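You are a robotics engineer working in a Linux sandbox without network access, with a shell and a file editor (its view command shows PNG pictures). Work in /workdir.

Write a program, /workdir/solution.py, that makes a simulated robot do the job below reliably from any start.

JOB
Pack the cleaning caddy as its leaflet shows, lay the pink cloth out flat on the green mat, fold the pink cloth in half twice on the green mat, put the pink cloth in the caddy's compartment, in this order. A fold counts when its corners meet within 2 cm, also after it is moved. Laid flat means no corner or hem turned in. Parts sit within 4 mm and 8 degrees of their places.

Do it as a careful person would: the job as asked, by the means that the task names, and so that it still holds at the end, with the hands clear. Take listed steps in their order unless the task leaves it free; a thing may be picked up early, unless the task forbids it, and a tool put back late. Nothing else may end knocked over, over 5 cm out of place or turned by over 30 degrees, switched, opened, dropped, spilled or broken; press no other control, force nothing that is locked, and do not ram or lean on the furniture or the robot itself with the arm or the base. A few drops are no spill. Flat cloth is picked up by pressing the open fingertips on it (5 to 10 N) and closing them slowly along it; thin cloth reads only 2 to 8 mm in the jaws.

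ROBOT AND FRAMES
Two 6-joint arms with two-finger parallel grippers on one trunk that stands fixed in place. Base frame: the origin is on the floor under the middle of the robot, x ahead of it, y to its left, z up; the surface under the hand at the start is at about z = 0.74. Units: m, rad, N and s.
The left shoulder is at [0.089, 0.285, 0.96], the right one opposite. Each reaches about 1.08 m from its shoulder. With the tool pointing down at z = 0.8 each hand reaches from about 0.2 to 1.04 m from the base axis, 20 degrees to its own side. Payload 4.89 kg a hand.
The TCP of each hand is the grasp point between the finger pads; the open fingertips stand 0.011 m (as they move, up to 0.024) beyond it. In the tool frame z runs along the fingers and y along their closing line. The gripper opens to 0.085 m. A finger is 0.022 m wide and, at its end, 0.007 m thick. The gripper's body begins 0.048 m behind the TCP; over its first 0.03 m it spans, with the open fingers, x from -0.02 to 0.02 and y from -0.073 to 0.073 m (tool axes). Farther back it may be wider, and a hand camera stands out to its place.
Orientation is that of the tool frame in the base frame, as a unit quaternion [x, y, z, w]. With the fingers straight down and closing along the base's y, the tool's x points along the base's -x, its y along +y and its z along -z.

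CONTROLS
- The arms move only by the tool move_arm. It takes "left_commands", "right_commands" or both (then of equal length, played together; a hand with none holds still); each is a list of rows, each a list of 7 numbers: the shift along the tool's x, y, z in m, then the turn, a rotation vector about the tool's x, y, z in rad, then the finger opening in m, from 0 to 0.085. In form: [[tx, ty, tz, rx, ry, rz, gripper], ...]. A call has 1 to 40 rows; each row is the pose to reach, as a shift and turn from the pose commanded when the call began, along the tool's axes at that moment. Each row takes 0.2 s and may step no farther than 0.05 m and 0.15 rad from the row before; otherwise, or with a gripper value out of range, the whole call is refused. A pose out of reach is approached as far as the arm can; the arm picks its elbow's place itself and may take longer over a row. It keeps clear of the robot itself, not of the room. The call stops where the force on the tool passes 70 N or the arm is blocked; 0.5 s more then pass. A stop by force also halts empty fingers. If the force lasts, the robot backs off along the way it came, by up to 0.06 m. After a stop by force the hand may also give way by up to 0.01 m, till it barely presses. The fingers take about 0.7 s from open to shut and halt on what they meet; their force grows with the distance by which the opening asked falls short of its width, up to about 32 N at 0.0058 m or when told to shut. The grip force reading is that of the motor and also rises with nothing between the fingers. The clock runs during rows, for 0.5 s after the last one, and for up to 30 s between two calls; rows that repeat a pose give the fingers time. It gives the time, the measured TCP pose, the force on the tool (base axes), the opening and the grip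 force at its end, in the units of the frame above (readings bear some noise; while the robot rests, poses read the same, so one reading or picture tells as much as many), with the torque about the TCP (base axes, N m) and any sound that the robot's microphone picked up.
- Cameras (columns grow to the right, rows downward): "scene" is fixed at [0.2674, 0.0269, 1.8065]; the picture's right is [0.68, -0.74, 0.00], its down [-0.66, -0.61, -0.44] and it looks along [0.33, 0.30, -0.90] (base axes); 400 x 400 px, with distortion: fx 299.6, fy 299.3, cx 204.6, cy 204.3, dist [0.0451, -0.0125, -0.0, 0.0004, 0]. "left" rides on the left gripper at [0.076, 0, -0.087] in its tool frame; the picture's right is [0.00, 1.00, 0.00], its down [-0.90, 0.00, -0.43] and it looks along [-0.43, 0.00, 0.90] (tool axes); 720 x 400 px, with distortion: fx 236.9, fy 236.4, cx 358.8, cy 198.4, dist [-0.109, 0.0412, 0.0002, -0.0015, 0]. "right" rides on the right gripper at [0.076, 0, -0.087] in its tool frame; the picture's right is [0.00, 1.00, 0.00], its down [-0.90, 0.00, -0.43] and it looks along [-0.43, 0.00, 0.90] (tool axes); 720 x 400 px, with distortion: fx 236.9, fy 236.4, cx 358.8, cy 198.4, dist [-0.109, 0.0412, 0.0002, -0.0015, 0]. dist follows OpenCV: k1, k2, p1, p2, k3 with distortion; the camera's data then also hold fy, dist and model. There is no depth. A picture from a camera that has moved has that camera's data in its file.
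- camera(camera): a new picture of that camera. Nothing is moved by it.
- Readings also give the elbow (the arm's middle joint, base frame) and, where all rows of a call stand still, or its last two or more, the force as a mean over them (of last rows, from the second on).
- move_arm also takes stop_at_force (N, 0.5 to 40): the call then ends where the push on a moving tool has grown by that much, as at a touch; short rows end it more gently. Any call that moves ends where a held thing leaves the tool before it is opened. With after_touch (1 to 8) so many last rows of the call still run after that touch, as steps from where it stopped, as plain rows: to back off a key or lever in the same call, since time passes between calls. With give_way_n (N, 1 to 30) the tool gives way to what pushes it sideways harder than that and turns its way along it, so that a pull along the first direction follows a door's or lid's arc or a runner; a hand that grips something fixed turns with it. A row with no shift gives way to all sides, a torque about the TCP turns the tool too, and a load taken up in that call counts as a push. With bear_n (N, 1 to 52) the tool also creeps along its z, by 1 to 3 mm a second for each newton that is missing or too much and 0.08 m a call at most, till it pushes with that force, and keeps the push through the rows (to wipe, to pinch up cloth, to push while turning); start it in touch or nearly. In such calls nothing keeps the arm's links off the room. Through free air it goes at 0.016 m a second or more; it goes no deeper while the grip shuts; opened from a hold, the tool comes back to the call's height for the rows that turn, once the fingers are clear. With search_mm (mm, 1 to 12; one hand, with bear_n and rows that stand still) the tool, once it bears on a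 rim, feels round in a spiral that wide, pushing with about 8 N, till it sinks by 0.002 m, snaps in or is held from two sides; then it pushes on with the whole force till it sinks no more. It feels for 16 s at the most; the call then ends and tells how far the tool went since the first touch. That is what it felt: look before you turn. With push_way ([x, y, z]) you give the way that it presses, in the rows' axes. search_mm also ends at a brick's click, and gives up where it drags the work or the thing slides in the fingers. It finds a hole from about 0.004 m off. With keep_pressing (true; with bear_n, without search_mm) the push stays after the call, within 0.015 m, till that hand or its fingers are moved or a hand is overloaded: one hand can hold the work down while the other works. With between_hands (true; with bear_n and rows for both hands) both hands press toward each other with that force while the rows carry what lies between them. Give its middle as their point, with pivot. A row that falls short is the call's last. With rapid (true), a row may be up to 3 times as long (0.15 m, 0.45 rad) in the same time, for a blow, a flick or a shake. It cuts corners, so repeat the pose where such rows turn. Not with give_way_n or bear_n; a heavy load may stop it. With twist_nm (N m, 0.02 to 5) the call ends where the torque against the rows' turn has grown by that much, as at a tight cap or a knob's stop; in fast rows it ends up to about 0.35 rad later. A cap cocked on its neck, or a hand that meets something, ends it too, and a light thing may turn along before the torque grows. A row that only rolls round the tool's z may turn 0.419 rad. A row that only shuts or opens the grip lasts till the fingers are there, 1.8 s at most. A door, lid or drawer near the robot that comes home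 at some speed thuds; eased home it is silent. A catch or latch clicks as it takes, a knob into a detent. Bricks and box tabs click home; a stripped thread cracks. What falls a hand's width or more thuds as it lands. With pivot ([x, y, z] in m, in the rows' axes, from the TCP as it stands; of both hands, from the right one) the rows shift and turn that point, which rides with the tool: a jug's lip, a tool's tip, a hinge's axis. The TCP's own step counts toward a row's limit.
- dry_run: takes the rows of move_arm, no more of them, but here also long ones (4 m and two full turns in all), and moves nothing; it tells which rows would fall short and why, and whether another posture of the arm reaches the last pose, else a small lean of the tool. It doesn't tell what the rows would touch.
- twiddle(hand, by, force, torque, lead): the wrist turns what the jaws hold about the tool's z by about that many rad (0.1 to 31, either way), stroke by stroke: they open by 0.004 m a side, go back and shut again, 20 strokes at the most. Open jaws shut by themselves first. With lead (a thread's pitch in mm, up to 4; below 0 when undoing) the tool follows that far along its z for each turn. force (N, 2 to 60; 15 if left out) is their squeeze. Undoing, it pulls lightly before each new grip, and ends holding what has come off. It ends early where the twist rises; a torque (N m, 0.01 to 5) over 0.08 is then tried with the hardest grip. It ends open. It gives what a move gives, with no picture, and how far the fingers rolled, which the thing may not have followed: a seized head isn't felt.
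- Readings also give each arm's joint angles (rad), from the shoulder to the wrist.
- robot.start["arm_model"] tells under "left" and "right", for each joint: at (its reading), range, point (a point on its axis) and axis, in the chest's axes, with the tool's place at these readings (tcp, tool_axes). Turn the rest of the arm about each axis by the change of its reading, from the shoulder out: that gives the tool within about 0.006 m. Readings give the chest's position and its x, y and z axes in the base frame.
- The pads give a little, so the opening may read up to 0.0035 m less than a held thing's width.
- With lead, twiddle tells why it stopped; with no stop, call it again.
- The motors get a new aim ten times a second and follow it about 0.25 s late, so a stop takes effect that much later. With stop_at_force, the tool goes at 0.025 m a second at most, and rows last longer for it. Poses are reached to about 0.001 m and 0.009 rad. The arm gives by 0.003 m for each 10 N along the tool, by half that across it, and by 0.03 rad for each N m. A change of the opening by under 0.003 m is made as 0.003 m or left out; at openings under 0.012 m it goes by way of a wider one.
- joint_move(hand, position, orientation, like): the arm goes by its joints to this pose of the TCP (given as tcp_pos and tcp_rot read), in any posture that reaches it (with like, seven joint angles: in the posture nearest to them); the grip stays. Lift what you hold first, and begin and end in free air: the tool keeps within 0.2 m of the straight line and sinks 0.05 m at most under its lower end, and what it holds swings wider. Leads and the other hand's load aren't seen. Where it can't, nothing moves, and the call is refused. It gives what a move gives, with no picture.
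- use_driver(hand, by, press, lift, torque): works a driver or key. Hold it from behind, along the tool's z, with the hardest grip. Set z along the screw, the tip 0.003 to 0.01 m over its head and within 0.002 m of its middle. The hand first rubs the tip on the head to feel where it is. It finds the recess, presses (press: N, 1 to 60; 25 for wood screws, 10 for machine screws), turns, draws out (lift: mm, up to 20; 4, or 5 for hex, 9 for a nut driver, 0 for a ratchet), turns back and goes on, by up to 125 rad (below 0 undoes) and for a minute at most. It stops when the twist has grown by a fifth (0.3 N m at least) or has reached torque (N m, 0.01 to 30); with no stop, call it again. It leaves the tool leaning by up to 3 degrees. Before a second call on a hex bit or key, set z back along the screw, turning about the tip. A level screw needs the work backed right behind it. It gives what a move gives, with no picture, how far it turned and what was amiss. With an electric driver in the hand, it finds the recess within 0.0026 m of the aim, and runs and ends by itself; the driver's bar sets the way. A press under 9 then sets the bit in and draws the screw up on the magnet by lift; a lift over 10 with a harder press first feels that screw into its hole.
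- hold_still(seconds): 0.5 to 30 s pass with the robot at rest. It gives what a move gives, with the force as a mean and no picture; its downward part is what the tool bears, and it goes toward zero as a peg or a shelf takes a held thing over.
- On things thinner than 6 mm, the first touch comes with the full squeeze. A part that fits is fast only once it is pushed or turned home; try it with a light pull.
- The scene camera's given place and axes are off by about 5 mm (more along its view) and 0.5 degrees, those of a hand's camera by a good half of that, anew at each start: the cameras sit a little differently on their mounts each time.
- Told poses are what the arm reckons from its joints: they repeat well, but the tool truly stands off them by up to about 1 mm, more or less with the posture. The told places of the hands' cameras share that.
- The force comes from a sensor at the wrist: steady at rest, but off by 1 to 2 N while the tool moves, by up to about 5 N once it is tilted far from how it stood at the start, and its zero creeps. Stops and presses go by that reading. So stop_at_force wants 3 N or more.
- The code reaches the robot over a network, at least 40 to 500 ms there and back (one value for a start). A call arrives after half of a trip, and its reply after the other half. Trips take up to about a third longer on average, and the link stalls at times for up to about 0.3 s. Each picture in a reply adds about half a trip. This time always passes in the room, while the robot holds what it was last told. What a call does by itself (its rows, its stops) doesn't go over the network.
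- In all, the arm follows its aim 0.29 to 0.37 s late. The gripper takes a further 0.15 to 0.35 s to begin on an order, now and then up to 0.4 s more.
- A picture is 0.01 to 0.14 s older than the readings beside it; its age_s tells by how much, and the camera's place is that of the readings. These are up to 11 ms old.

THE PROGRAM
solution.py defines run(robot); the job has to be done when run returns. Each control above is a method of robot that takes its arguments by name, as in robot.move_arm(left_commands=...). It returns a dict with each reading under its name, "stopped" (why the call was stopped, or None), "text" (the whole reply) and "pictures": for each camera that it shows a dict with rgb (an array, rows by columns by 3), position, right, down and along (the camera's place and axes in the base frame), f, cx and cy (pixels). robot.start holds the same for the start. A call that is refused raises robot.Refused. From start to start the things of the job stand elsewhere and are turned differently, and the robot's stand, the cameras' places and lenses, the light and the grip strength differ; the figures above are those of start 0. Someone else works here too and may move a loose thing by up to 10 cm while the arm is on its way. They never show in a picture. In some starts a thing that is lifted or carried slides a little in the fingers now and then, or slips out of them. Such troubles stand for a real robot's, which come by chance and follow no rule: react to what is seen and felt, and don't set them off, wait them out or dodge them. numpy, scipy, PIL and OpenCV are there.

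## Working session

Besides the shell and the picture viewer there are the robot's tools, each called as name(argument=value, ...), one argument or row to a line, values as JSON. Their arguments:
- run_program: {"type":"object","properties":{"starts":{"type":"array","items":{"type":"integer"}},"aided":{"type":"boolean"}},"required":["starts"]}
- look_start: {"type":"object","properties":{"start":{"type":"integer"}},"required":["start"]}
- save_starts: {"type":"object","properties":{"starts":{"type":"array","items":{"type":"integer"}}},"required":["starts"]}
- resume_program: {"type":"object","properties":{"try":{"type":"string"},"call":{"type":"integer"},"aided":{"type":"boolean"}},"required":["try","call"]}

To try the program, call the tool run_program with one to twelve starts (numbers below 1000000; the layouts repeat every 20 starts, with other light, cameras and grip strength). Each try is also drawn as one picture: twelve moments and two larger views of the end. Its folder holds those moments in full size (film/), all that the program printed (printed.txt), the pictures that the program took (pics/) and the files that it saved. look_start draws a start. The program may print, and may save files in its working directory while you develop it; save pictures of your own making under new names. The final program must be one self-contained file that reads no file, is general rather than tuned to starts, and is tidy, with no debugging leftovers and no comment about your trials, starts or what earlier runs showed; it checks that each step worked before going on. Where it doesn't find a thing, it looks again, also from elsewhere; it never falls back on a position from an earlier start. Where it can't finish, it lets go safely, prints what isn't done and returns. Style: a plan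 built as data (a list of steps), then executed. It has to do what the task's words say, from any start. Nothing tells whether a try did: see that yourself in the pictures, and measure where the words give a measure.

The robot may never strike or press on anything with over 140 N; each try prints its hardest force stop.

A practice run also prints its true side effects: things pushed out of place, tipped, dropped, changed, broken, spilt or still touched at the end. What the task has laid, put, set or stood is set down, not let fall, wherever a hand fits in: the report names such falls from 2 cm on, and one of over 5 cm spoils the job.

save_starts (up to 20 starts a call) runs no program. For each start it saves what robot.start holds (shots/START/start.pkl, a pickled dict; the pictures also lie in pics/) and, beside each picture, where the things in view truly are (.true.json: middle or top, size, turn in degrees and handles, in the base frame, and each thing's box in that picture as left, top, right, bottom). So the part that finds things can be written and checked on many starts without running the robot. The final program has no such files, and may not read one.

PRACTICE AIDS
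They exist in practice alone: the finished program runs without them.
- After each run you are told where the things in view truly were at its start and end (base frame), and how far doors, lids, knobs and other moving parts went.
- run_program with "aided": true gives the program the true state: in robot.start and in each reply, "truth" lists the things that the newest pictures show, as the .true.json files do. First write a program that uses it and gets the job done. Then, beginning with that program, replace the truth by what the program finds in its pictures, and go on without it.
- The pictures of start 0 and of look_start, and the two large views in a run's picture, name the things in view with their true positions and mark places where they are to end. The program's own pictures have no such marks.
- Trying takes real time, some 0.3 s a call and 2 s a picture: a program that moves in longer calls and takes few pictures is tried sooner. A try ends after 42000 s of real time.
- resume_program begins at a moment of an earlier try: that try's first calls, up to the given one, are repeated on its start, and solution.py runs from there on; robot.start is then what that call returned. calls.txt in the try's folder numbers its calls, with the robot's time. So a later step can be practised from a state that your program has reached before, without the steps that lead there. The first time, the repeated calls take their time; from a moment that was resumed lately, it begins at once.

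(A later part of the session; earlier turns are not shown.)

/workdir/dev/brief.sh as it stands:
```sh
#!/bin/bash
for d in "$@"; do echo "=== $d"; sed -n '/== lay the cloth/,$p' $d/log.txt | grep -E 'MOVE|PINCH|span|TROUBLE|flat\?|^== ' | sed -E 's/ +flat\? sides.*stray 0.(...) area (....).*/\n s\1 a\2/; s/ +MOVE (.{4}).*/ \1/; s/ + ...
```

```bash
cd /workdir/dev; cat j_fold.py z_debug.py mk.sh snaps.py films.py
```

```text
# ---------------------------------------------------------------- folding and stowing

def framed(outline, toward):
    """The fitted corners, so ordered that the last two lie toward this direction, and how far the outline strays."""
    corners, stray = outline.frame()
    first = np.argmin((corners + np.roll(corners, -1, 0)) @ toward)
    return np.roll(corners, -first, 0), stray


def see_folded(bench, near, floor=MAT_Z):
    """Looks at the cloth from close by and checks that it has the shape that its folds so far should give it."""
    outline = bench.cloth = see_cloth(bench, near, 0.28, floor + 0.004 * bench.folds, -np.pi / 2 if bench.folds == 1 else 0.0)
    corners, stray = framed(outline, heading(0))
    sides = np.linalg.norm(corners - np.roll(corners, -1, 0), axis=1)
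    log('   folded? sides', sides.round(4), 'stray %.4f' % stray)
    if stray > 0.02 or np.abs(sides - CLOTH / np.array([2, bench.folds] * 2)).max() > 0.025:
        raise Rumpled('the fold is not neat')


def plan_drape(bench, end):
    """How both hands can pinch a middle line of the cloth, lift it and lay it down leftward, with the fold at `end`."""
    rig, plans, way = bench.rig, [], heading(np.pi / 2)
    stations = (0.2, 0.17, 0), (0.18, 0.132, 0), (0.12, 0.095, 0), (0.04, 0.017, 0.5), (0, 0.014, 0.5)
    corners, _ = framed(bench.cloth, heading(0))
    edges = (corners + np.roll(corners, -1, 0)) / 2
    for (left, right), flips in itertools.product((edges[[3, 1]], edges[[2, 0]]), itertools.product((0, np.pi), repeat=2)):
        across, middle, half = unit(left - right), (left + right) / 2, np.linalg.norm(left - right) / 2 - 0.018
        spots = {hand: Spot(middle + half * SIDE[hand] * across, SIDE[hand] * across, flip, 0.04) for hand, flip in zip(HANDS, flips)}
        swing, ways = -angle_of(across), {}
        if not all(wrist_allows(hand, spot.yaw, spot.yaw + swing) for hand, spot in spots.items()):
            continue
        for hand, spot in spots.items():
            ways[hand] = [tip_pose(rig, hand, at(middle + share * (end - stations[0][0] * way - middle)
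                                                 + half * SIDE[hand] * heading((share - 1) * swing), MAT_Z + 0.17),
                                   down(spot.yaw + share * swing)) for share in np.linspace(0, 1, 2 + int(abs(swing) / 0.28))[:-1]]
            ways[hand] += laying_way(rig, hand, end + [half * SIDE[hand], 0], way, spot.yaw + swing, stations)
        gap = leeway(bench, {hand: approach + ways[hand] for hand, approach in pinch_ways(bench, spots).items()})
        if gap > -0.01:
            plans.append((min(gap, 0.005) - 0.001 * (abs(swing) + sum(abs(spot.yaw) for spot in spots.values())), spots, ways))
    log('   drapes', [(round(float(plan[0]), 4), len(plan[2]['left'])) for plan in plans])
    if not plans:
        raise Rumpled('the middle of the cloth is out of reach')
    return max(plans, key=lambda plan: plan[0])[1:]


def fold_once(bench):
    """Lifts the cloth by its middle line, so that its halves hang together, and lays them down with the fold on the left."""
    rig, zone = bench.rig, bench.zone
    end = np.array([zone.front + 0.16, np.clip(0.08, zone.right + 0.2, zone.left - 0.12)])
    spots, ways = plan_drape(bench, end)
    bench.folds = 1
    pinch(bench, spots)
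    show(bench, 'pinched')
    carry(rig, {hand: ways[hand][:-4] for hand in HANDS}, step=0.03, rest=4)
    show(bench, 'hang')
    carry(rig, {hand: ways[hand][-4:] for hand in HANDS}, step=0.025, rest=1)
    show(bench, 'laid')
    let_go(rig, HANDS, 0.025)
    see_folded(bench, end - [0, 0.065])


def fold_again(bench):
    """Turns the far half of the strip over onto the near half, so that the closed corner comes to lie toward the caddy."""
    rig, scoops, arcs = bench.rig, {}, {}
    corners, _ = framed(bench.cloth, heading(0))
    way, across = unit(corners[:2].sum(0) - corners[2:].sum(0)), unit(corners[0] + corners[3] - corners[1:3].sum(0))
    for hand, lane in zip(HANDS, (corners[[3, 0]], corners[[2, 1]])):
        start, end = lane - 0.015 * SIDE[hand] * across + [TRIAL['pin'] * way, -(TRIAL['pin'] + TRIAL['short']) * way]
        spot = bench.spots[hand] = Spot(start, SIDE[hand] * across, np.pi, TRIAL['gather'])
        run = np.linalg.norm(end - start)
        scoops[hand] = pinned_way(start, -way, spot.yaw, np.arange(TRIAL['gather'], 0.011, -0.004), lambda opening: 0.0038 / (opening + 0.012))
        arcs[hand] = laying_way(rig, hand, end, unit(end - start), spot.yaw,
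                                ((run - 0.008, 0.02, -0.1), (0.78 * run, 0.055, 0), (0.5 * run, 0.08, 0.2), (0.2 * run, 0.055, 0.45), (0, 0.018, 0.65)))
    log('   drapes', leeway(bench, {hand: scoops[hand] + arcs[hand] for hand in HANDS}))
    if leeway(bench, {hand: scoops[hand] + arcs[hand] for hand in HANDS}, 0.0) < -0.015:
        raise Rumpled('the hands have no room at the end of the cloth')
    bench.folds = 2
    work_pinned(bench, scoops, 7, 0.0)
    carry(rig, {hand: arcs[hand][:2] for hand in HANDS}, step=0.015)
    show(bench, 'lifted'); film(bench, 'lifted')
    carry(rig, {hand: arcs[hand][2:] for hand in HANDS}, step=0.015, rest=1)
    show(bench, 'laid'); film(bench, 'laid')
    rig.fingers(HANDS, [0.035])
    show(bench, 'opened'); film(bench, 'opened')
    let_go(rig, HANDS, 0.035)
    see_folded(bench, bench.cloth.middle + way * CLOTH / 4)


def stow(bench):
    """Pinches the folded cloth by its closed corner and draws it over the rim into the compartment, corner to corner."""
    rig = bench.rig
    bench.find_caddy()
    see_folded(bench, bench.cloth.middle)
    caddy, corners = bench.caddy, bench.cloth.corners()
    corner = corners[np.argmax(corners @ heading(np.pi / 4))]
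    out = unit(corner - bench.cloth.middle)
    spot = Spot(corner - TRIAL['depth'] * out, out, 0, TRIAL['opening'])
    middle, way = caddy.place(Caddy.COMPARTMENT), heading(caddy.yaw + np.pi / 4)
    gate = caddy.place(Caddy.COMPARTMENT + [-0.065, -0.075])
    stations = ((spot.xy + 0.015 * unit(gate - spot.xy), 0.055, spot.yaw), (gate, 0.06, (angle_of(gate - spot.xy) + spot.yaw) / 2),
                (middle + 0.02 * way, 0.045, angle_of(way)), (middle + 0.085 * way, 0.018, angle_of(way)))
    pinch(bench, {'left': spot})
    show(bench, 'pinched'); film(bench, 'pinched', ['left'])
    for xy, rise, yaw in stations:
        carry(rig, {'left': [tip_pose(rig, 'left', at(xy, MAT_Z + rise), down(yaw))]}, step=0.015)
        show(bench, 'drawn'); film(bench, 'drawn', ['left'])
    let_go(rig, ['left'], 0.03)
    see_folded(bench, middle, Caddy.FLOOR_Z)
    log('   in caddy', np.abs(caddy.own(bench.cloth.line) - Caddy.COMPARTMENT).max(0), bench.cloth.middle - middle)
    if np.abs(caddy.own(bench.cloth.line) - Caddy.COMPARTMENT).max() > Caddy.COMPARTMENT_HALF + 0.003:
        raise Rumpled('the cloth is not inside the compartment')

# ---------------------------------------------------------------- debugging aids
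import time, pickle
MODEL = {'left': {'at': [-0.21502, -0.09809, 0.0, 1.86785, 1.77238, 1.56957, -0.21433], 'range': [[-2.96706, 2.96706], [-1.65806, 1.95477], [0.0, 0.0], [0.03491, 2.86234], [-1.15192, 4.76475], [-2.96706, 2.96706], [-3.05433, 3.05433]], 'point': [[0.06, 0.42, 0.0], [0.0894, 0.2852, 0.0], [0.0894, 0.2852, 0.0], [0.0208, 0.4043, 0.423], [0.3962, 0.4863, 0.3455], [0.4233, 0.3622, 0.3455], [0.5213, 0.3835, 0.2458]], 'axis': [[0.0, 0.0, -1.0], [-0.2133, 0.977, 0.0], [0.0, 0.0, 0.0], [-0.2133, 0.977, 0.0], [0.2133, -0.977, 0.0], [0.977, 0.2133, 0.0029], [-0.003, 0.0006, 1.0]], 'slides': [False, False, False, False, False, False, False], 'tcp': [0.5218, 0.3834, 0.1038], 'tool_axes': [[-1.0, -0.0007, -0.003], [-0.0007, 1.0, -0.0006], [0.003, -0.0006, -1.0]]}, 'right': {'at': [0.47578, 0.366, 0.0, 1.45491, 1.82143, 1.57097, 0.47543], 'range': [[-2.96706, 2.96706], [-1.65806, 1.95477], [0.0, 0.0], [0.03491, 2.86234], [-1.15192, 4.76475], [-2.96706, 2.96706], [-3.05433, 3.05433]], 'point': [[0.06, -0.42, 0.0], [-0.0032, -0.2973, 0.0], [-0.0032, -0.2973, 0.0], [0.192, -0.3441, 0.3968], [0.5296, -0.1702, 0.2998], [0.4715, -0.0573, 0.2998], [0.5604, -0.0115, 0.1998]], 'axis': [[0.0, 0.0, 1.0], [-0.458, 0.8889, 0.0], [0.0, 0.0, 0.0], [-0.458, 0.8889, 0.0], [0.458, -0.8889, 0.0], [-0.8889, -0.458, -0.0005], [0.0005, 0.0, -1.0]], 'slides': [False, False, False, False, False, False, False], 'tcp': [0.5605, -0.0115, 0.0578], 'tool_axes': [[-1.0, -0.0003, -0.0005], [-0.0003, 1.0, 0.0], [0.0005, 0.0, -1.0]]}}
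_LOG = open('log.txt', 'w', buffering=1)
def log(*a): print(*a, file=_LOG)
class Spy:
    def __init__(s, robot):
        s._r = robot; s.start = robot.start; s.Refused = robot.Refused; s.truth = {t['name']: t for t in robot.start.get('truth') or []}; s.n = 0; s.clock = 0
        s.resumed = 'arm_model' not in s.start
        if 'left_tcp_pos' not in s.start: s.start = s.hold_still(seconds=0.5)
        s.start = dict(s.start); s.start.setdefault('arm_model', MODEL)
    def __getattr__(s, name):
        f = getattr(s._r, name)
        def call(**kw):
            t = time.time(); r = f(**kw); s.n += 1
            for x in r.get('truth') or []: s.truth[x['name']] = x
            if 'clock' in r:
                if not r['stopped'] and any(w in r['text'] for w in ('short', 'near', 'reach')): log('   TEXT', ' / '.join(l for l in r['text'].split('\n') if any(w in l for w in ('short', 'near', 'reach')))[:300])
                s.clock = r['clock']
                hs = [h for h in HANDS if h + '_commands' in kw or kw.get('hand') == h] or HANDS
                log('#%d t=%.1f' % (s.n, r['clock']), *['%s%s F%s%s w%.4f' % (h[0], r[h + '_tcp_pos'], r[h + '_contact_force'], ' M%s' % r[h + '_moment'] if 'bear_n' in kw else '', r[h + '_grip_width']) for h in hs],
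                      *['%s=%s' % (k, v) for k, v in kw.items() if 'commands' not in k and k != 'push_way'], ('STOP ' + r['stopped'][:150]) if r['stopped'] else '', *[l for l in r['text'].split('\n') if 'sound' in l or 'heard' in l or 'felt' in l], '(%.0fs)' % (time.time() - t))
            elif name == 'camera':
                c = [x for x in r.get('truth') or [] if x['name'] == 'pink cloth']
                log('#%d pic %s' % (s.n, kw['camera']), *(['cloth', c[0]['own_corners'], 'open', c[0]['lies_open'], 'top', c[0]['top_z']] if c and SHOW_CLOTH[0] else []))
            return r
        return call
SHOW_CLOTH = [True]
SHOT = [0]; RECORDS = []; VARIANT = 0; ROUNDS = 15; TRIAL = dict(depth=0.02, opening=0.05, press=0, gather=0.04, tilt=0.0038, pin=0.031, short=0.0, flip=np.pi / 2, cut=0.006); RNG = np.random.default_rng()
def truth_corners(bench):
    c = bench.rig.robot.truth.get('pink cloth')
    return (np.array(c['own_corners']), c['lies_open']) if c else (np.zeros((4, 3)), 0)
def show(bench, text):
    c, o = truth_corners(bench); d = lambda i, j: int(round(1000 * float(np.linalg.norm(c[i] - c[j]))))
    log('   TRUE', text, c.round(3).tolist(), '01', d(0, 1), '23', d(2, 3), '03', d(0, 3), '12', d(1, 2), '02', d(0, 2), '13', d(1, 3), 'open', o)
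def draw(bench, marks=(), text=''):
    view = bench.view; mid = view.on_level(view.centre, MAT_Z)[0] if view.position[2] < 1.08 else bench.zone.middle
    g = Grid(mid, 0.26, 0.001)
    im = (np.clip(view.sample(view.colour, g.points(MAT_Z + 0.002)) * 1.25, 0, 1) * 255).astype(np.uint8)[:, :, ::-1].copy()
    px = lambda p: tuple(int(round(v)) for v in ((np.asarray(p)[:2] - g.low) / g.cell)[::-1])
    for i, p in enumerate(truth_corners(bench)[0]):
        cv2.circle(im, px(view.on_level(view.project(p), MAT_Z)[0]), 6, [(255, 0, 0), (0, 255, 255), (255, 255, 0), (0, 0, 0)][i], 2)
    for p in marks: cv2.drawMarker(im, px(p), (255, 255, 255), cv2.MARKER_TILTED_CROSS, 16, 2)
    im = im[::-1, ::-1].copy()
    cv2.putText(im, '%d o%.2f %s' % (bench.rig.robot.n, truth_corners(bench)[1], text), (4, 26), 0, 0.9, (0, 255, 255), 2)
    cv2.imwrite('snap_%02d.jpg' % SHOT[0], im)
def record(bench, outline):
    SHOT[0] += 1; draw(bench); v = bench.view; rig = bench.rig
    RECORDS.append(dict(n=rig.robot.n, pic=dict(rgb=v.rgb, position=v.position, right=v.axes[:, 0], down=v.axes[:, 1], along=v.axes[:, 2], f=v.focal[0], fy=v.focal[1], cx=v.centre[0], cy=v.centre[1], dist=v.dist),
                        tcp=rig.position('left'), quat=rig.turn('left').as_quat(), width=rig.width('left'), truth=rig.robot.truth.get('pink cloth'), zone=vars(bench.zone)))
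    pickle.dump(RECORDS, open('cloth.pkl', 'wb')); show(bench, 'seen %d' % SHOT[0])
def note_choice(bench, tips, beliefs, taken, score):
    draw(bench, [tips[i].xy for i in taken], 's%.2f' % score)
    RECORDS[-1].update(taken=taken, beliefs=beliefs, tips=[tuple(t) for t in tips]); c = truth_corners(bench)[0]
    log('   CHOICE', taken, round(score, 2), *['%s%d/%.2f/%dmm' % ('*' * (i in taken), np.degrees(t.angle), beliefs[i], 1000 * np.linalg.norm(c[:, :2] - t.xy, axis=1).min()) for i, t in enumerate(tips) if t.angle < 2.5 or i in taken])
def new_trial():
    TRIAL.update(depth=float(RNG.choice([0.022, 0.028])), opening=float(RNG.choice([0.028, 0.034, 0.04])), press=int(RNG.integers(2))); log('   TRIAL', TRIAL)
def note_pinch(bench, spots, attempt):
    c = truth_corners(bench)[0]
    for h, spot in spots.items():
        d = np.linalg.norm(c - tip_of(bench.rig, h), axis=1)
        log('   PINCH', h, 'try', attempt, 'open %.3f w %.4f' % (spot.opening, bench.rig.width(h)), 'corner', d.argmin(), '%dmm' % (1000 * d.min()))
def note_hang(bench, spots):
    c = truth_corners(bench)[0]
    log('   HANG', *['%s %s' % (h[0], (1000 * np.linalg.norm(c - tip_of(bench.rig, h), axis=1)).astype(int).tolist()) for h in spots], 'drop', (1000 * (tip_of(bench.rig, list(spots)[0])[2] - c[:, 2])).astype(int).tolist())
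def pic_of(v):
    return dict(rgb=v.rgb, position=v.position, right=v.axes[:, 0], down=v.axes[:, 1], along=v.axes[:, 2], f=v.focal[0], fy=v.focal[1], cx=v.centre[0], cy=v.centre[1], dist=v.dist)
def second_view(bench):
    rig = bench.rig; rig.go('left', rig.position('left') + [0, 0.17, -0.06]); v = bench.look()
    RECORDS[-1]['second'] = dict(pic=pic_of(v), tcp=rig.position('left'), quat=rig.turn('left').as_quat(), width=rig.width('left'))
DROP = [None]
def note_fallen(bench, item, shape):
    t = bench.rig.robot.truth.get(item.name)
    log('   FALLEN', item.name, None if shape is None else (shape.middle.round(4).tolist(), shape.axis.round(2).tolist()), 'true', {k: t[k] for k in t if k not in ('name', 'box')} if t else None)
def note_lifted(bench, item, held, grasp):
    if DROP[0] == item.name:
        DROP[0] = None; rig = bench.rig; log('   TEST DROP', item.name)
        end = held.tcp_for(bench.caddy.place(item.well), MAT_Z + 0.14, grasp.end_turn); share = RNG.uniform(0.4, 1)
        travel(rig, bench.room, 'left', at(rig.position('left') + share * (end - rig.position('left')) + [0, -0.01, 0], end[2]), grasp.end_turn, load=held.balls)
        rig.fingers(['left'], [grasp.opening]); rig.go('left', rig.position('left') + 0.02 * UP, rest=4); rig.fingers(['left'], [0])
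def setup19(robot):
    rig = Rig(robot); SHOW_CLOTH[0] = False
    bench = Bench(rig); bench.corner = np.array([0.406, 0.577]); bench.room = Room(0.598, 0.775); bench.room.things['caddy'] = Caddy((0.66, 0.385), 0)
    for item in ITEMS: bench.room.things[item.name] = bench.seat_of(item)
    bench.zone = Zone(0.406, 0.775, -0.25, 0.17)
    return bench
def setup_at(robot, ox, oy, right=-0.208):
    rig = Rig(robot); SHOW_CLOTH[0] = False
    bench = Bench(rig); bench.corner = np.array([0.456 + ox, 0.627 + oy]); bench.room = Room(0.648 + oy, 0.84 + ox); bench.room.things['caddy'] = Caddy((0.71 + ox, 0.435 + oy), 0)
    for item in ITEMS: bench.room.things[item.name] = bench.seat_of(item); bench.packed.add(item.name)
    bench.zone = Zone(0.456 + ox, 0.84 + ox, right + oy, 0.27 + oy)
    return bench
FILM = []
def film(bench, text, hands=HANDS):
    for h in hands:
        im = np.asarray(bench.rig.robot.camera(camera=h)['pictures'][h]['rgb'])[100:400, 160:560, ::-1].copy()
        cv2.putText(im, '%s %s w%.1f' % (h[0], text, 1000 * bench.rig.width(h)), (3, 14), 0, 0.5, (0, 255, 255), 1); FILM.append(im)
    pickle.dump(FILM, open('film.pkl', 'wb'))
T0 = time.time(); LIMIT = 800
def out_of_time(bench): return bench.rig.robot.clock > LIMIT
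def dev_setup(robot):
    global VARIANT
    robot = Spy(robot); SHOW_CLOTH[0] = False
    VARIANT = int(RNG.integers(4)); DROP[0] = ITEMS[RNG.integers(6)].name if RNG.random() < 0.5 else None
    def lenient(bench, item, count={}):
        try: pack(bench, item)
        except Trouble as e:
            count[item.name] = count.get(item.name, 0) + 1
            if count[item.name] < 3: raise
            log('TROUBLE GIVEN UP', e); free_hands(bench); bench.packed.add(item.name)
    PLAN[:] = [s._replace(routine=lenient) if s.routine is pack else s for s in PLAN]
    log('VARIANT', VARIANT, 'DROP', DROP[0]); return robot
#!/bin/bash
cd /workdir/dev; cat a_core.py b_room.py c_sight.py d_items.py f_bench.py g_pack.py "$@" > ../solution.py; python3 -m pyflakes ../solution.py 2>/dev/null || python3 -m py_compile ../solution.py
import sys,glob,cv2,numpy as np
# usage: snaps.py size maxcols dir...
size=int(sys.argv[1]); mc=int(sys.argv[2]); rows=[]
for d in sys.argv[3:]:
    ims=[cv2.resize(cv2.imread(f),(size,size),interpolation=cv2.INTER_AREA) for f in sorted(glob.glob(d+'/**/snap_*.jpg',recursive=True))[1:]]
    for im in ims: cv2.putText(im,d.split('/')[-1][-8:],(4,size-6),0,0.45,(255,255,255),1)
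    rows+=[ims[i:i+mc] for i in range(0,len(ims),mc)]
n=max(map(len,rows))
cv2.imwrite('/workdir/my/a.png',np.vstack([np.hstack(r+[np.zeros((size,size,3),np.uint8)]*(n-len(r))) for r in rows]))
import sys,pickle,cv2,numpy as np
F=pickle.load(open(sys.argv[1]+'/film.pkl','rb')); cols=int(sys.argv[2]); z=float(sys.argv[3]) if len(sys.argv)>3 else 1
if len(sys.argv)>4: F=[F[int(i)] for i in sys.argv[4].split(',')]
elif cols%2==0 and len(F)%(2*cols)==0: F=[f for i in range(0,len(F),2*cols) for f in F[i:i+2*cols:2]+F[i+1:i+2*cols:2]]
F=[cv2.resize(f,None,fx=z,fy=z,interpolation=cv2.INTER_CUBIC) for f in F]
while len(F)%cols: F.append(F[0]*0)
cv2.imwrite('/workdir/my/a.png',np.vstack([np.hstack(F[i:i+cols]) for i in range(0,len(F),cols)]))
```

```bash
cd /workdir/runs; ../dev/brief.sh 039_start4*; python3 ../dev/snaps.py 200 10 039_start425 039_start429 039_start413
```

```text
=== 039_start412
== lay the cloth out flat | s044 a0.22 pick l:w11c3@28 l:w27c3@30 | s058 a0.46 spre l:w24c1@24 r:w41c2@47 sp266 1 | s027 a0.56 shov | s026 a0.56 spre l:w35c1@27 r:w27c2@29 sp248 -1 | s013 a0.90 stro | s008 a0.95 stro | s006 a0.97 == fold the cloth in half l:w27c0@131 r:w27c1@125 == fold the cloth in half again == put the cloth in the compartment l:w35c0@164 
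=== 039_start413
== lay the cloth out flat flat? sides [0.223 0.177 0.233 0.007] stray inf area 0.229 [0.448 0.457 0.532 0.545] pick l:w00c3@27 l:w36c3@26 | s035 a0.46 spre l:w00c1@28 r:w48c2@61 l:w40c1@27 sp241 -1 | s032 a0.67 spre l:w68c1@24 r:w24c0@29 sp237 1 | s016 a0.81 stro | s021 a0.84 spre l:w32c0@27 r:w28c3@25 SLIP | s046 a0.41 spre l:w28c2@5 r:w44c1@64 SLIP | s026 a0.46 spre l:w36c0@17 r:w36c3@44 sp267 1 | s020 a0.74 spre l:w40c1@27 r:w24c2@27 sp259 -1 | s050 a0.89 
=== 039_start414
== lay the cloth out flat flat? sides [0.176 0.569 0.256 0.278] stray inf area 0.240 [0.571 0.557 0.547 0.573] shov flat? sides [0.174 0.031 0.348 0.278] stray inf area 0.267 [0.476 0.524 0.59 0.593] pick l:w24c3@30 | s039 a0.38 spre l:w28c1@24 r:w35c0@91 SLIP | s028 a0.34 pick l:w35c1@6 | s055 a0.52 spre l:w28c1@7 r:w35c0@82 sp265 -1 | s016 a0.68 spre l:w28c2@26 r:w07c3@22 r:w32c3@22 sp258 1 | s016 a0.91 stro | s008 a0.96 brus | s006 a0.97 == fold the cloth in half l:w28c3@128 r:w28c0@130 == fold the cloth in half again == put the cloth in the compartment l:w38c2@159 
=== 039_start415
== lay the cloth out flat | s064 a0.23 pick r:w15c3@29 r:w28c3@33 | s091 a0.33 spre l:w28c1@28 r:w52c2@68 sp228 1 | s047 a0.74 spre l:w28c1@27 r:w41c0@17 sp243 -1 | s008 a0.92 stro | s005 a0.97 == fold the cloth in half l:w28c3@132 r:w32c0@130 == fold the cloth in half again == put the cloth in the compartment l:w69c3@162 
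=== 039_start416
== lay the cloth out flat | s024 a0.23 shov | s015 a0.24 pick l:w102c3@25 | s040 a0.53 spre l:w48c2@80 r:w26c3@25 sp266 -1 | s027 a0.72 spre l:w32c1@25 r:w80c0@24 SLIP | s030 a0.44 spre l:w26c2@28 r:w38c1@88 sp299 1 | s009 a0.75 spre l:w19c3@24 r:w29c0@24 l:w48c3@29 sp255 -1 | s015 a0.92 stro TROUBLE a hand has fallen short of its place == lay the cloth out flat | s011 a0.94 stro | s006 a0.98 == fold the cloth in half l:w29c1@130 r:w32c3@129 == fold the cloth in half again == put the cloth in the compartment l:w45c2@167 
=== 039_start417

=== 039_start418
== lay the cloth out flat | s029 a0.26 pick l:w19c3@25 l:w37c3@31 | s065 a0.35 spre l:w43c0@26 r:w28c3@22 sp273 -1 | s008 a0.80 stro | s007 a0.83 brus | s004 a0.83 stro | s011 a0.84 spre l:w31c2@26 r:w28c3@18 sp263 1 | s008 a0.85 stro | s011 a0.88 spre l:w03c1@27 r:w37c2@26 l:w25c1@35 sp255 1 | s009 a0.92 stro | s007 a0.98 == fold the cloth in half l:w28c2@130 r:w28c0@129 == fold the cloth in half again == put the cloth in the compartment l:w47c1@158 
=== 039_start419
== lay the cloth out flat | s019 a0.24 shov | s048 a0.25 pick l:w76c3@26 | s158 a0.52 spre l:w32c2@92 r:w24c3@29 sp301 -1 | s019 a0.74 spre l:w32c0@29 r:w36c3@24 sp254 1 | s014 a0.94 stro | s011 a0.98 brus | s005 a0.98 == fold the cloth in half l:w28c0@130 r:w24c1@130 == fold the cloth in half again == put the cloth in the compartment l:w41c0@160 
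=== 039_start420
== lay the cloth out flat | s031 a0.24 pick l:w101c1@43 | s044 a0.39 spre l:w28c2@29 r:w31c0@30 sp370 -1 TROUBLE the hands hold opposite corners | s033 a0.32 pick l:w45c0@21 | s027 a0.33 spre l:w31c2@28 r:w20c1@32 r:w76c1@32 sp219 1 | s039 a0.44 pick l:w28c2@31 | s048 a0.37 spre l:w28c2@20 r:w92c1@52 sp290 1 | s013 a0.77 stro | s008 a0.79 brus | s006 a0.80 stro | s006 a0.81 spre l:w28c2@20 r:w00c3@22 r:w48c3@29 sp250 -1 | s023 a0.87 spre l:w28c0@27 r:w39c3@27 sp252 1 | s015 a0.90 stro TROUBLE the cloth is not to be seen whole 
=== 039_start422
== lay the cloth out flat | s030 a0.24 shov | s033 a0.24 pick l:w92c3@27 | s036 a0.33 pick l:w40c1@6 | s036 a0.49 spre l:w84c1@17 r:w13c3@24 r:w27c3@28 sp231 -1 | s030 a0.68 spre l:w27c0@17 r:w71c3@21 sp219 1 | s010 a0.85 stro | s007 a0.90 stro | s007 a0.91 brus | s008 a0.91 spre l:w36c0@21 r:w08c1@26 r:w53c1@29 sp246 1 | s006 a0.81 stro | s006 a0.81 spre l:w21c3@29 r:w21c2@23 l:w17c3@33 r:w23c2@30 l:w27c3@39 sp253 -1 | s015 a0.88 stro | s004 a0.97 == fold the cloth in half l:w32c1@128 r:w27c3@129 == fold the cloth in half again == put the cloth in the compartment l:w40c0@166 
=== 039_start425
== lay the cloth out flat | s025 a0.22 shov | s020 a0.24 pick l:w29c3@23 | s042 a0.52 shov | s039 a0.54 spre l:w23c2@33 r:w21c3@23 r:w31c3@28 sp247 1 | s011 a0.68 spre l:w47c3@21 r:w29c0@24 SLIP | s025 a0.37 pick l:w36c1@17 | s043 a0.43 shov | s023 a0.49 spre l:w31c0@11 r:w36c1@12 sp233 1 | s037 a0.80 spre l:w00c3@27 r:w31c2@30 l:w08c3@33 l:w31c3@39 sp245 -1 | s028 a0.83 brus | s028 a0.84 stro | s013 a0.91 spre l:w23c1@26 r:w31c2@19 SLIP | s144 a0.53 shov | s144 a0.55 spre l:w52c1@72 r:w36c2@26 sp308 -1 | s012 a0.67 spre l:w29c0@28 r:w21c1@28 r:w23c1@31 sp241 1 TROUBLE the cloth does not come to lie flat == lay the cloth out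 flat | s018 a0.90 stro | s018 a0.91 brus | s018 a0.92 stro TROUBLE a hand has fallen short of its place 
=== 039_start429
== lay the cloth out flat | s041 a0.24 shov | s061 a0.25 pick l:w25c3@24 | s049 a0.45 spre l:w43c0@45 r:w40c3@24 sp267 -1 | s028 a0.59 pick l:w25c0@27 | s040 a0.40 spre l:w28c2@22 r:w15c1@47 r:w37c1@40 sp240 1 | s010 a0.60 spre l:w28c2@35 r:w31c1@47 sp269 1 | s023 a0.73 spre l:w00c3@28 r:w28c0@28 l:w00c3@34 l:w28c3@38 sp267 -1 | s023 a0.88 spre l:w28c2@30 r:w15c1@9 r:w77c1@26 sp226 1 | s014 a0.87 stro TROUBLE a hand has fallen short of its place == lay the cloth out flat | s013 a0.96 stro | s012 a0.97 brus | s028 a0.68 spre l:w28c2@27 r:w12c3@28 r:w28c3@30 sp242 -1 | s024 a0.85 stro | s025 a0.90 brus | s025 a0.90 stro | s024 a0.91 spre l:w15c1@25 r:w37c0@22 l:w40c1@27 sp263 -1 | s026 a0.78 brus | s020 a0.69 spre l:w25c2@27 r:w25c3@24 SLIP | s049 a0.42 spre l:w28c2@31 r:w25c3@34 sp253 1 | s013 a0.82 stro | s012 a0.87 brus | s013 a0.91 stro | s009 a0.91 spre l:w40c2@28 r:w09c1@26 r:w15c1@29 r:w28c1@26 sp243 1 | s016 a0.80 stro TROUBLE the cloth does not come to lie flat 
```

View /workdir/my/a.png

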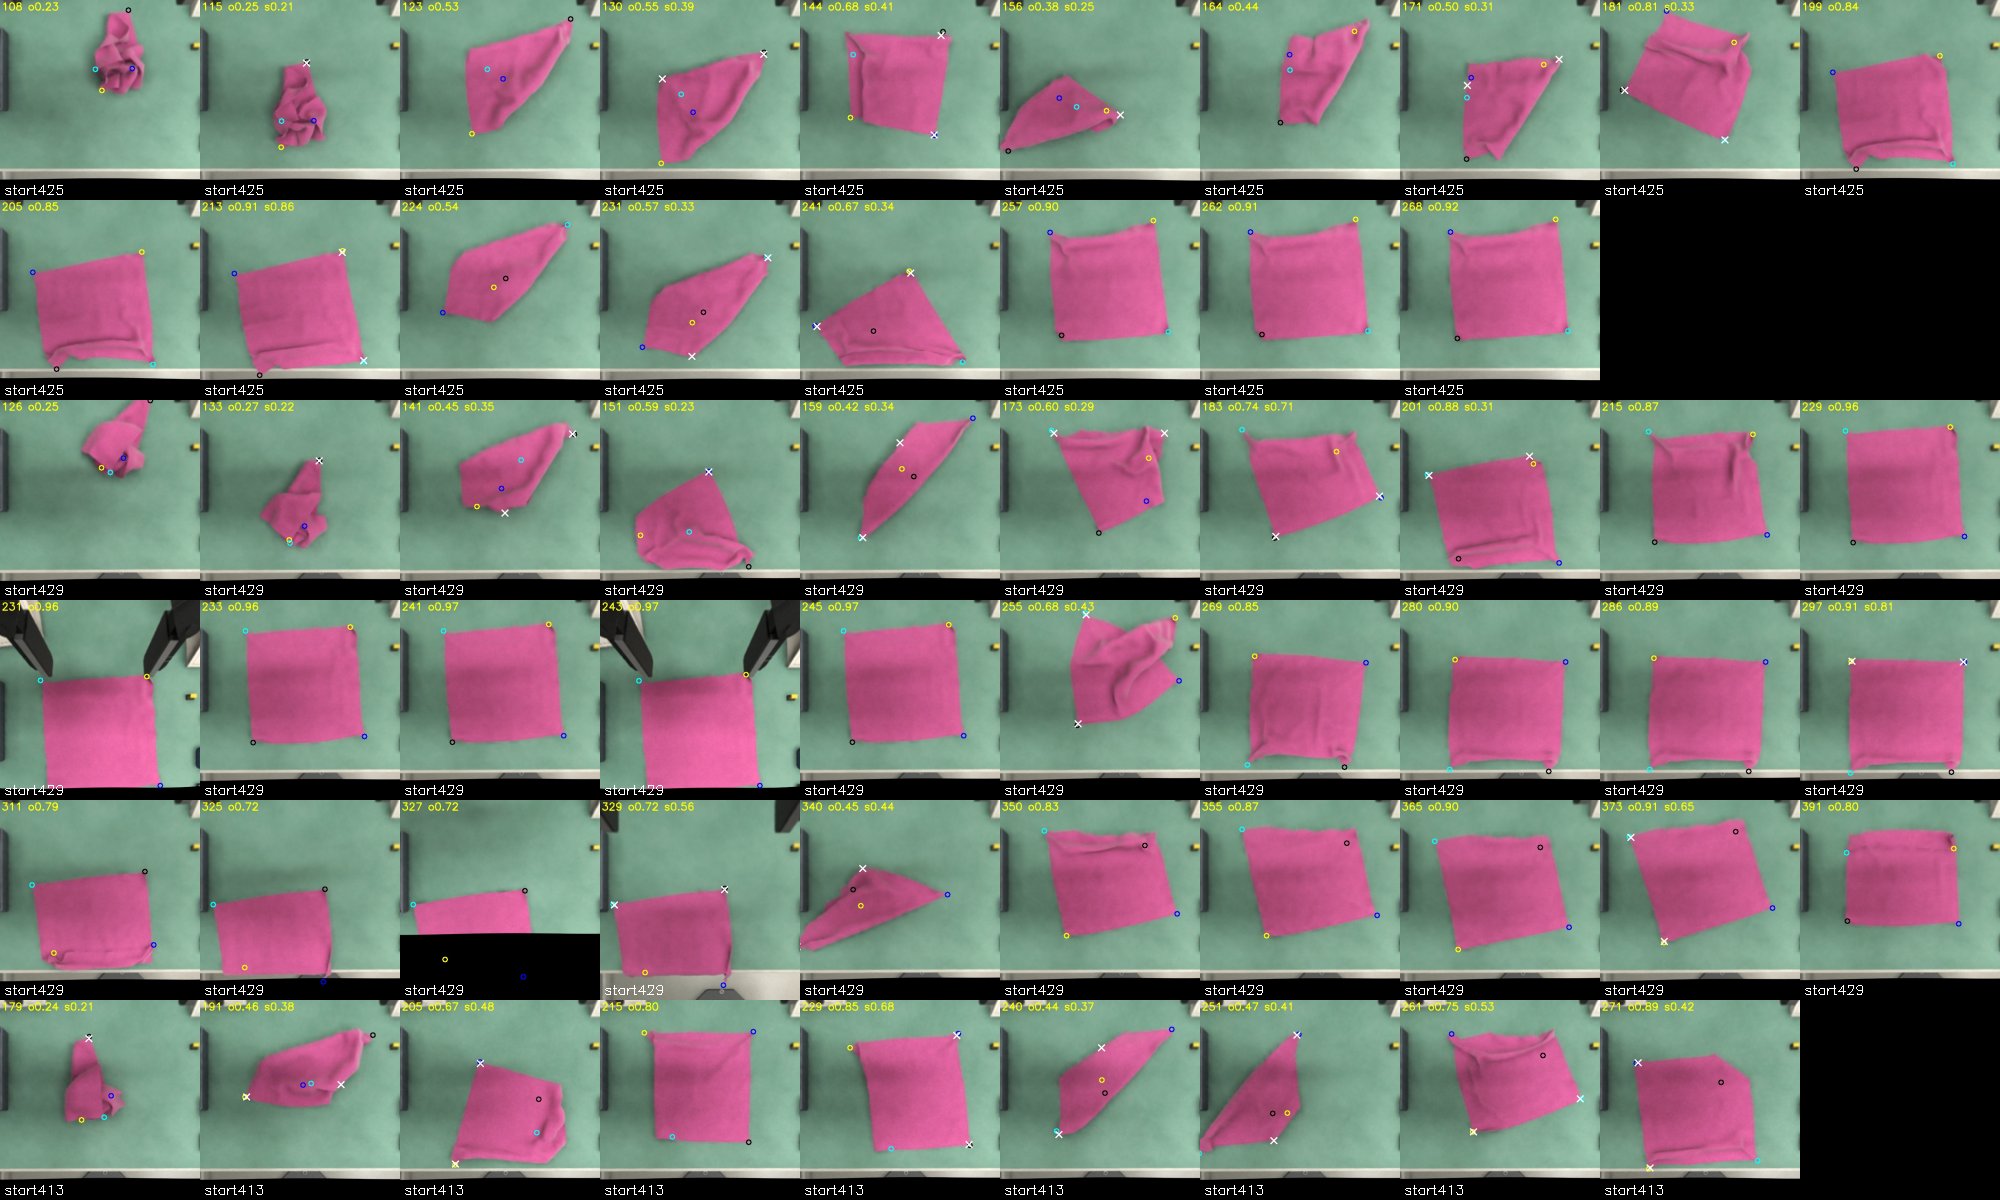

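```bash
cd /workdir/runs; for s in 412 414 415 416 418 419 422; do echo "=== $s"; sed -n '/== fold the cloth in half$/,$p' 039_start$s/log.txt | grep -E 'TRUE (seen|lifted|opened|drawn)|folded\?|in caddy' | sed -E 's/, /,/g; s/0\.//g' | cut -c1-200 | awk '/drawn/{d=$0;next} {if(d){print d;d=""} print}'; done
```

```text
=== 412
   TRUE seen 13 [[667,-035,741],[371,-033,742],[369,-041,748],[665,-04,744]] 01 296 23 296 03 6 12 10 02 298 13 294 open 5
   folded? sides [1491 2959 1476 2939] stray 0041
   TRUE lifted [[583,-034,792],[376,-035,743],[374,-043,749],[583,-039,796]] 01 213 23 214 03 6 12 10 02 214 13 214 open 36
   TRUE opened [[394,-031,769],[373,-035,741],[37,-041,742],[388,-035,772]] 01 35 23 35 03 8 12 7 02 37 13 34 open 24
   TRUE seen 14 [[381,-034,764],[373,-035,741],[37,-042,745],[379,-039,763]] 01 24 23 20 03 5 12 9 02 23 13 23 open 24
   folded? sides [1432 1446 1498 144 ] stray 0028
   TRUE seen 15 [[381,-034,764],[373,-035,741],[37,-042,745],[379,-039,763]] 01 24 23 20 03 5 12 9 02 23 13 23 open 24
   folded? sides [143  1452 15   145 ] stray 0032
   TRUE drawn [[55,422,765],[541,414,748],[538,415,752],[546,421,768]] 01 21 23 19 03 5 12 5 02 19 13 22 open 24
   TRUE seen 16 [[55,421,765],[54,413,747],[537,414,752],[545,42,767]] 01 22 23 18 03 5 12 6 02 20 13 22 open 25
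   folded? sides [1467 1471 1444 1428] stray 0044
   in caddy [0789052  08878168] [00342213 01108929]
=== 414
   TRUE seen 17 [[376,-039,744],[375,-036,742],[67,-035,741],[665,-037,754]] 01 4 23 14 03 289 12 295 02 294 13 290 open 5
   folded? sides [1462 2927 1496 2961] stray 0057
   TRUE lifted [[378,-038,744],[377,-035,742],[588,-036,792],[587,-028,81]] 01 4 23 20 03 219 12 217 02 215 13 221 open 37
   TRUE opened [[374,-038,743],[373,-035,742],[405,-033,769],[379,-031,767]] 01 3 23 26 03 25 12 42 02 41 13 26 open 25
   TRUE seen 18 [[375,-039,743],[373,-035,741],[391,-037,764],[371,-036,743]] 01 5 23 29 03 5 12 29 02 26 13 3 open 25
   folded? sides [1471 1483 1484 1454] stray 0073
   TRUE seen 19 [[375,-039,743],[373,-035,741],[391,-037,764],[371,-036,743]] 01 5 23 29 03 5 12 29 02 26 13 3 open 25
   folded? sides [1476 1484 1483 1453] stray 0068
   TRUE drawn [[549,411,749],[551,412,747],[563,411,768],[549,416,75]] 01 3 23 23 03 5 12 24 02 24 13 5 open 23
   TRUE seen 20 [[549,41,749],[551,411,747],[565,412,769],[549,415,75]] 01 3 23 25 03 5 12 26 02 26 13 5 open 25
   folded? sides [15   1487 1427 1394] stray 0057
   in caddy [08630458 08576971] [00973394 00892175]
=== 415
   TRUE seen 9 [[475,-05,756],[473,-048,745],[763,-051,741],[767,-054,742]] 01 11 23 5 03 292 12 290 02 288 13 294 open 52
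   folded? sides [1497 2907 1477 2977] stray 0037
   TRUE lifted [[479,-049,756],[476,-047,745],[753,-019,768],[684,-045,792]] 01 12 23 78 03 208 12 279 02 276 13 213 open 41
   TRUE opened [[473,-052,746],[473,-048,742],[53,-042,776],[496,-036,766]] 01 6 23 36 03 34 12 67 02 65 13 35 open 27
   TRUE seen 10 [[474,-053,746],[473,-048,742],[491,-051,75],[484,-042,755]] 01 6 23 12 03 17 12 20 02 18 13 18 open 27
   folded? sides [1459 146  148  1458] stray 0049
   TRUE seen 11 [[474,-053,746],[473,-048,742],[491,-051,75],[484,-042,755]] 01 6 23 12 03 17 12 20 02 18 13 18 open 27
   folded? sides [1463 1448 1485 1466] stray 0041
   TRUE drawn [[639,266,751],[641,266,747],[656,266,752],[65,276,76]] 01 4 23 14 03 17 12 16 02 17 13 19 open 23
   TRUE seen 12 [[638,265,752],[64,265,748],[655,266,752],[65,276,76]] 01 4 23 14 03 18 12 16 02 17 13 19 open 25
   folded? sides [1494 1518 1428 1378] stray 0058
   in caddy [08399752 09151616] [00629189 00954295]
=== 416
   TRUE seen 15 [[513,-052,747],[81,-052,748],[815,-05,741],[518,-049,743]] 01 297 23 297 03 7 12 9 02 302 13 292 open 52
   folded? sides [1485 3    1471 2944] stray 0047
   TRUE lifted [[516,-055,747],[728,-046,819],[729,-047,802],[52,-051,743]] 01 224 23 217 03 7 12 17 02 220 13 222 open 38
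   TRUE opened [[515,-055,743],[515,-046,769],[52,-043,767],[519,-051,741]] 01 28 23 27 03 6 12 6 02 27 13 29 open 26
   TRUE seen 16 [[515,-055,745],[508,-05,743],[515,-047,749],[519,-051,741]] 01 9 23 10 03 7 12 10 02 9 13 11 open 26
   folded? sides [1427 1477 1504 1464] stray 0049
   TRUE seen 17 [[515,-055,745],[508,-05,743],[515,-047,749],[519,-051,741]] 01 9 23 10 03 7 12 10 02 9 13 11 open 26
   folded? sides [1423 1481 1506 1454] stray 0043
   TRUE drawn [[694,361,748],[69,366,748],[697,365,752],[699,362,746]] 01 6 23 7 03 5 12 8 02 6 13 10 open 22
   TRUE seen 18 [[694,361,749],[69,366,748],[697,365,753],[699,362,746]] 01 6 23 8 03 6 12 9 02 6 13 10 open 24
   folded? sides [1416 1562 1288 1366] stray 0178
   in caddy [08347456 08759013] [00596413 00600641]
=== 418
   TRUE seen 14 [[374,-048,742],[667,-047,745],[667,-053,745],[372,-05,744]] 01 293 23 295 03 3 12 6 02 293 13 295 open 51
   folded? sides [145  2919 149  2943] stray 0049
   TRUE lifted [[377,-05,742],[584,-043,804],[584,-049,817],[376,-052,744]] 01 216 23 220 03 3 12 14 02 220 13 217 open 4
   TRUE opened [[376,-05,741],[393,-046,757],[379,-047,765],[375,-053,743]] 01 24 23 23 03 4 12 16 02 24 13 24 open 27
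   TRUE seen 15 [[376,-05,741],[391,-048,748],[373,-048,749],[375,-053,743]] 01 17 23 8 03 4 12 18 02 9 13 17 open 27
   folded? sides [1433 1502 1487 1466] stray 0034
   TRUE seen 16 [[376,-05,741],[391,-048,748],[373,-048,749],[375,-053,743]] 01 17 23 8 03 4 12 18 02 9 13 17 open 27
   folded? sides [1424 1501 1496 1464] stray 0029
   TRUE drawn [[546,358,746],[568,36,751],[546,362,752],[546,357,748]] 01 23 23 6 03 2 12 22 02 7 13 22 open 23
   TRUE seen 17 [[546,356,746],[567,359,752],[546,36,753],[545,355,748]] 01 22 23 7 03 2 12 21 02 8 13 23 open 25
   folded? sides [1521 158  1331 1366] stray 0093
   in caddy [08728939 08327583] [00610021 00646466]
=== 419
   TRUE seen 17 [[719,-044,741],[422,-051,741],[421,-053,746],[714,-053,744]] 01 297 23 293 03 11 12 5 02 298 13 292 open 49
   folded? sides [1484 2939 1468 2978] stray 0050
   TRUE lifted [[632,-043,791],[425,-054,741],[424,-056,747],[632,-053,795]] 01 213 23 213 03 11 12 6 02 213 13 214 open 4
   TRUE opened [[445,-042,772],[423,-055,741],[423,-057,744],[441,-051,773]] 01 40 23 35 03 10 12 4 02 39 13 37 open 26
   TRUE seen 18 [[43,-047,759],[423,-055,741],[423,-057,744],[425,-054,76]] 01 21 23 16 03 9 12 4 02 19 13 19 open 26
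   folded? sides [1462 1426 1455 1445] stray 0028
   TRUE seen 19 [[43,-047,759],[423,-055,741],[423,-057,744],[425,-054,76]] 01 21 23 16 03 9 12 4 02 19 13 19 open 26
   folded? sides [1462 142  1451 1453] stray 0027
   TRUE drawn [[608,261,762],[599,255,746],[596,255,752],[599,261,765]] 01 19 23 15 03 9 12 7 02 17 13 20 open 23
   TRUE seen 20 [[607,26,76],[598,253,746],[595,253,749],[599,259,764]] 01 18 23 17 03 9 12 4 02 18 13 19 open 26
   folded? sides [1513 1482 1428 1412] stray 0060
   in caddy [08314032 0841789 ] [00634677 00663233]
=== 422
   TRUE seen 19 [[766,-047,75],[766,-052,753],[474,-052,748],[475,-05,741]] 01 6 23 7 03 291 12 292 02 292 13 291 open 5
   folded? sides [1496 2917 1435 2972] stray 0073
   TRUE lifted [[682,-04,806],[681,-038,819],[477,-053,748],[478,-051,741]] 01 13 23 7 03 214 12 217 02 213 13 218 open 38
   TRUE opened [[485,-044,765],[473,-039,771],[474,-052,743],[475,-05,741]] 01 14 23 3 03 27 12 31 02 26 13 32 open 25
   TRUE seen 20 [[476,-042,749],[467,-044,744],[474,-051,745],[475,-05,741]] 01 10 23 4 03 11 12 10 02 10 13 10 open 26
   folded? sides [1459 1471 1477 1494] stray 0056
   TRUE seen 21 [[476,-042,749],[467,-044,744],[474,-051,745],[475,-05,741]] 01 10 23 4 03 11 12 10 02 10 13 10 open 26
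   folded? sides [1457 1471 148  15  ] stray 0056
   TRUE drawn [[648,313,754],[644,314,751],[646,307,751],[652,307,746]] 01 5 23 8 03 11 12 7 02 7 13 12 open 22
   TRUE seen 22 [[648,314,752],[644,314,749],[646,308,749],[652,307,746]] 01 5 23 7 03 10 12 6 02 7 13 11 open 24
   folded? sides [1525 1556 1297 1344] stray 0130
   in caddy [0861381 0843619] [00838177 00582961]
```

```bash
cd /workdir/runs; python3 - <<'E'
import glob,cv2,numpy as np
rows=[]
for s in (412,414,415,416,418,419,422):
    fs=sorted(glob.glob('039_start%d/snap_*.jpg'%s))[-5:]
    ims=[cv2.imread(f) for f in fs]
    ims=[ims[0],ims[1],ims[2][110:410,110:410],ims[4][110:410,110:410]]
    rows.append(np.vstack([cv2.resize(i,(285,285),interpolation=cv2.INTER_AREA) for i in ims]))
cv2.imwrite('/workdir/my/a.png',np.hstack(rows))
E
```

```text
(no output)
```

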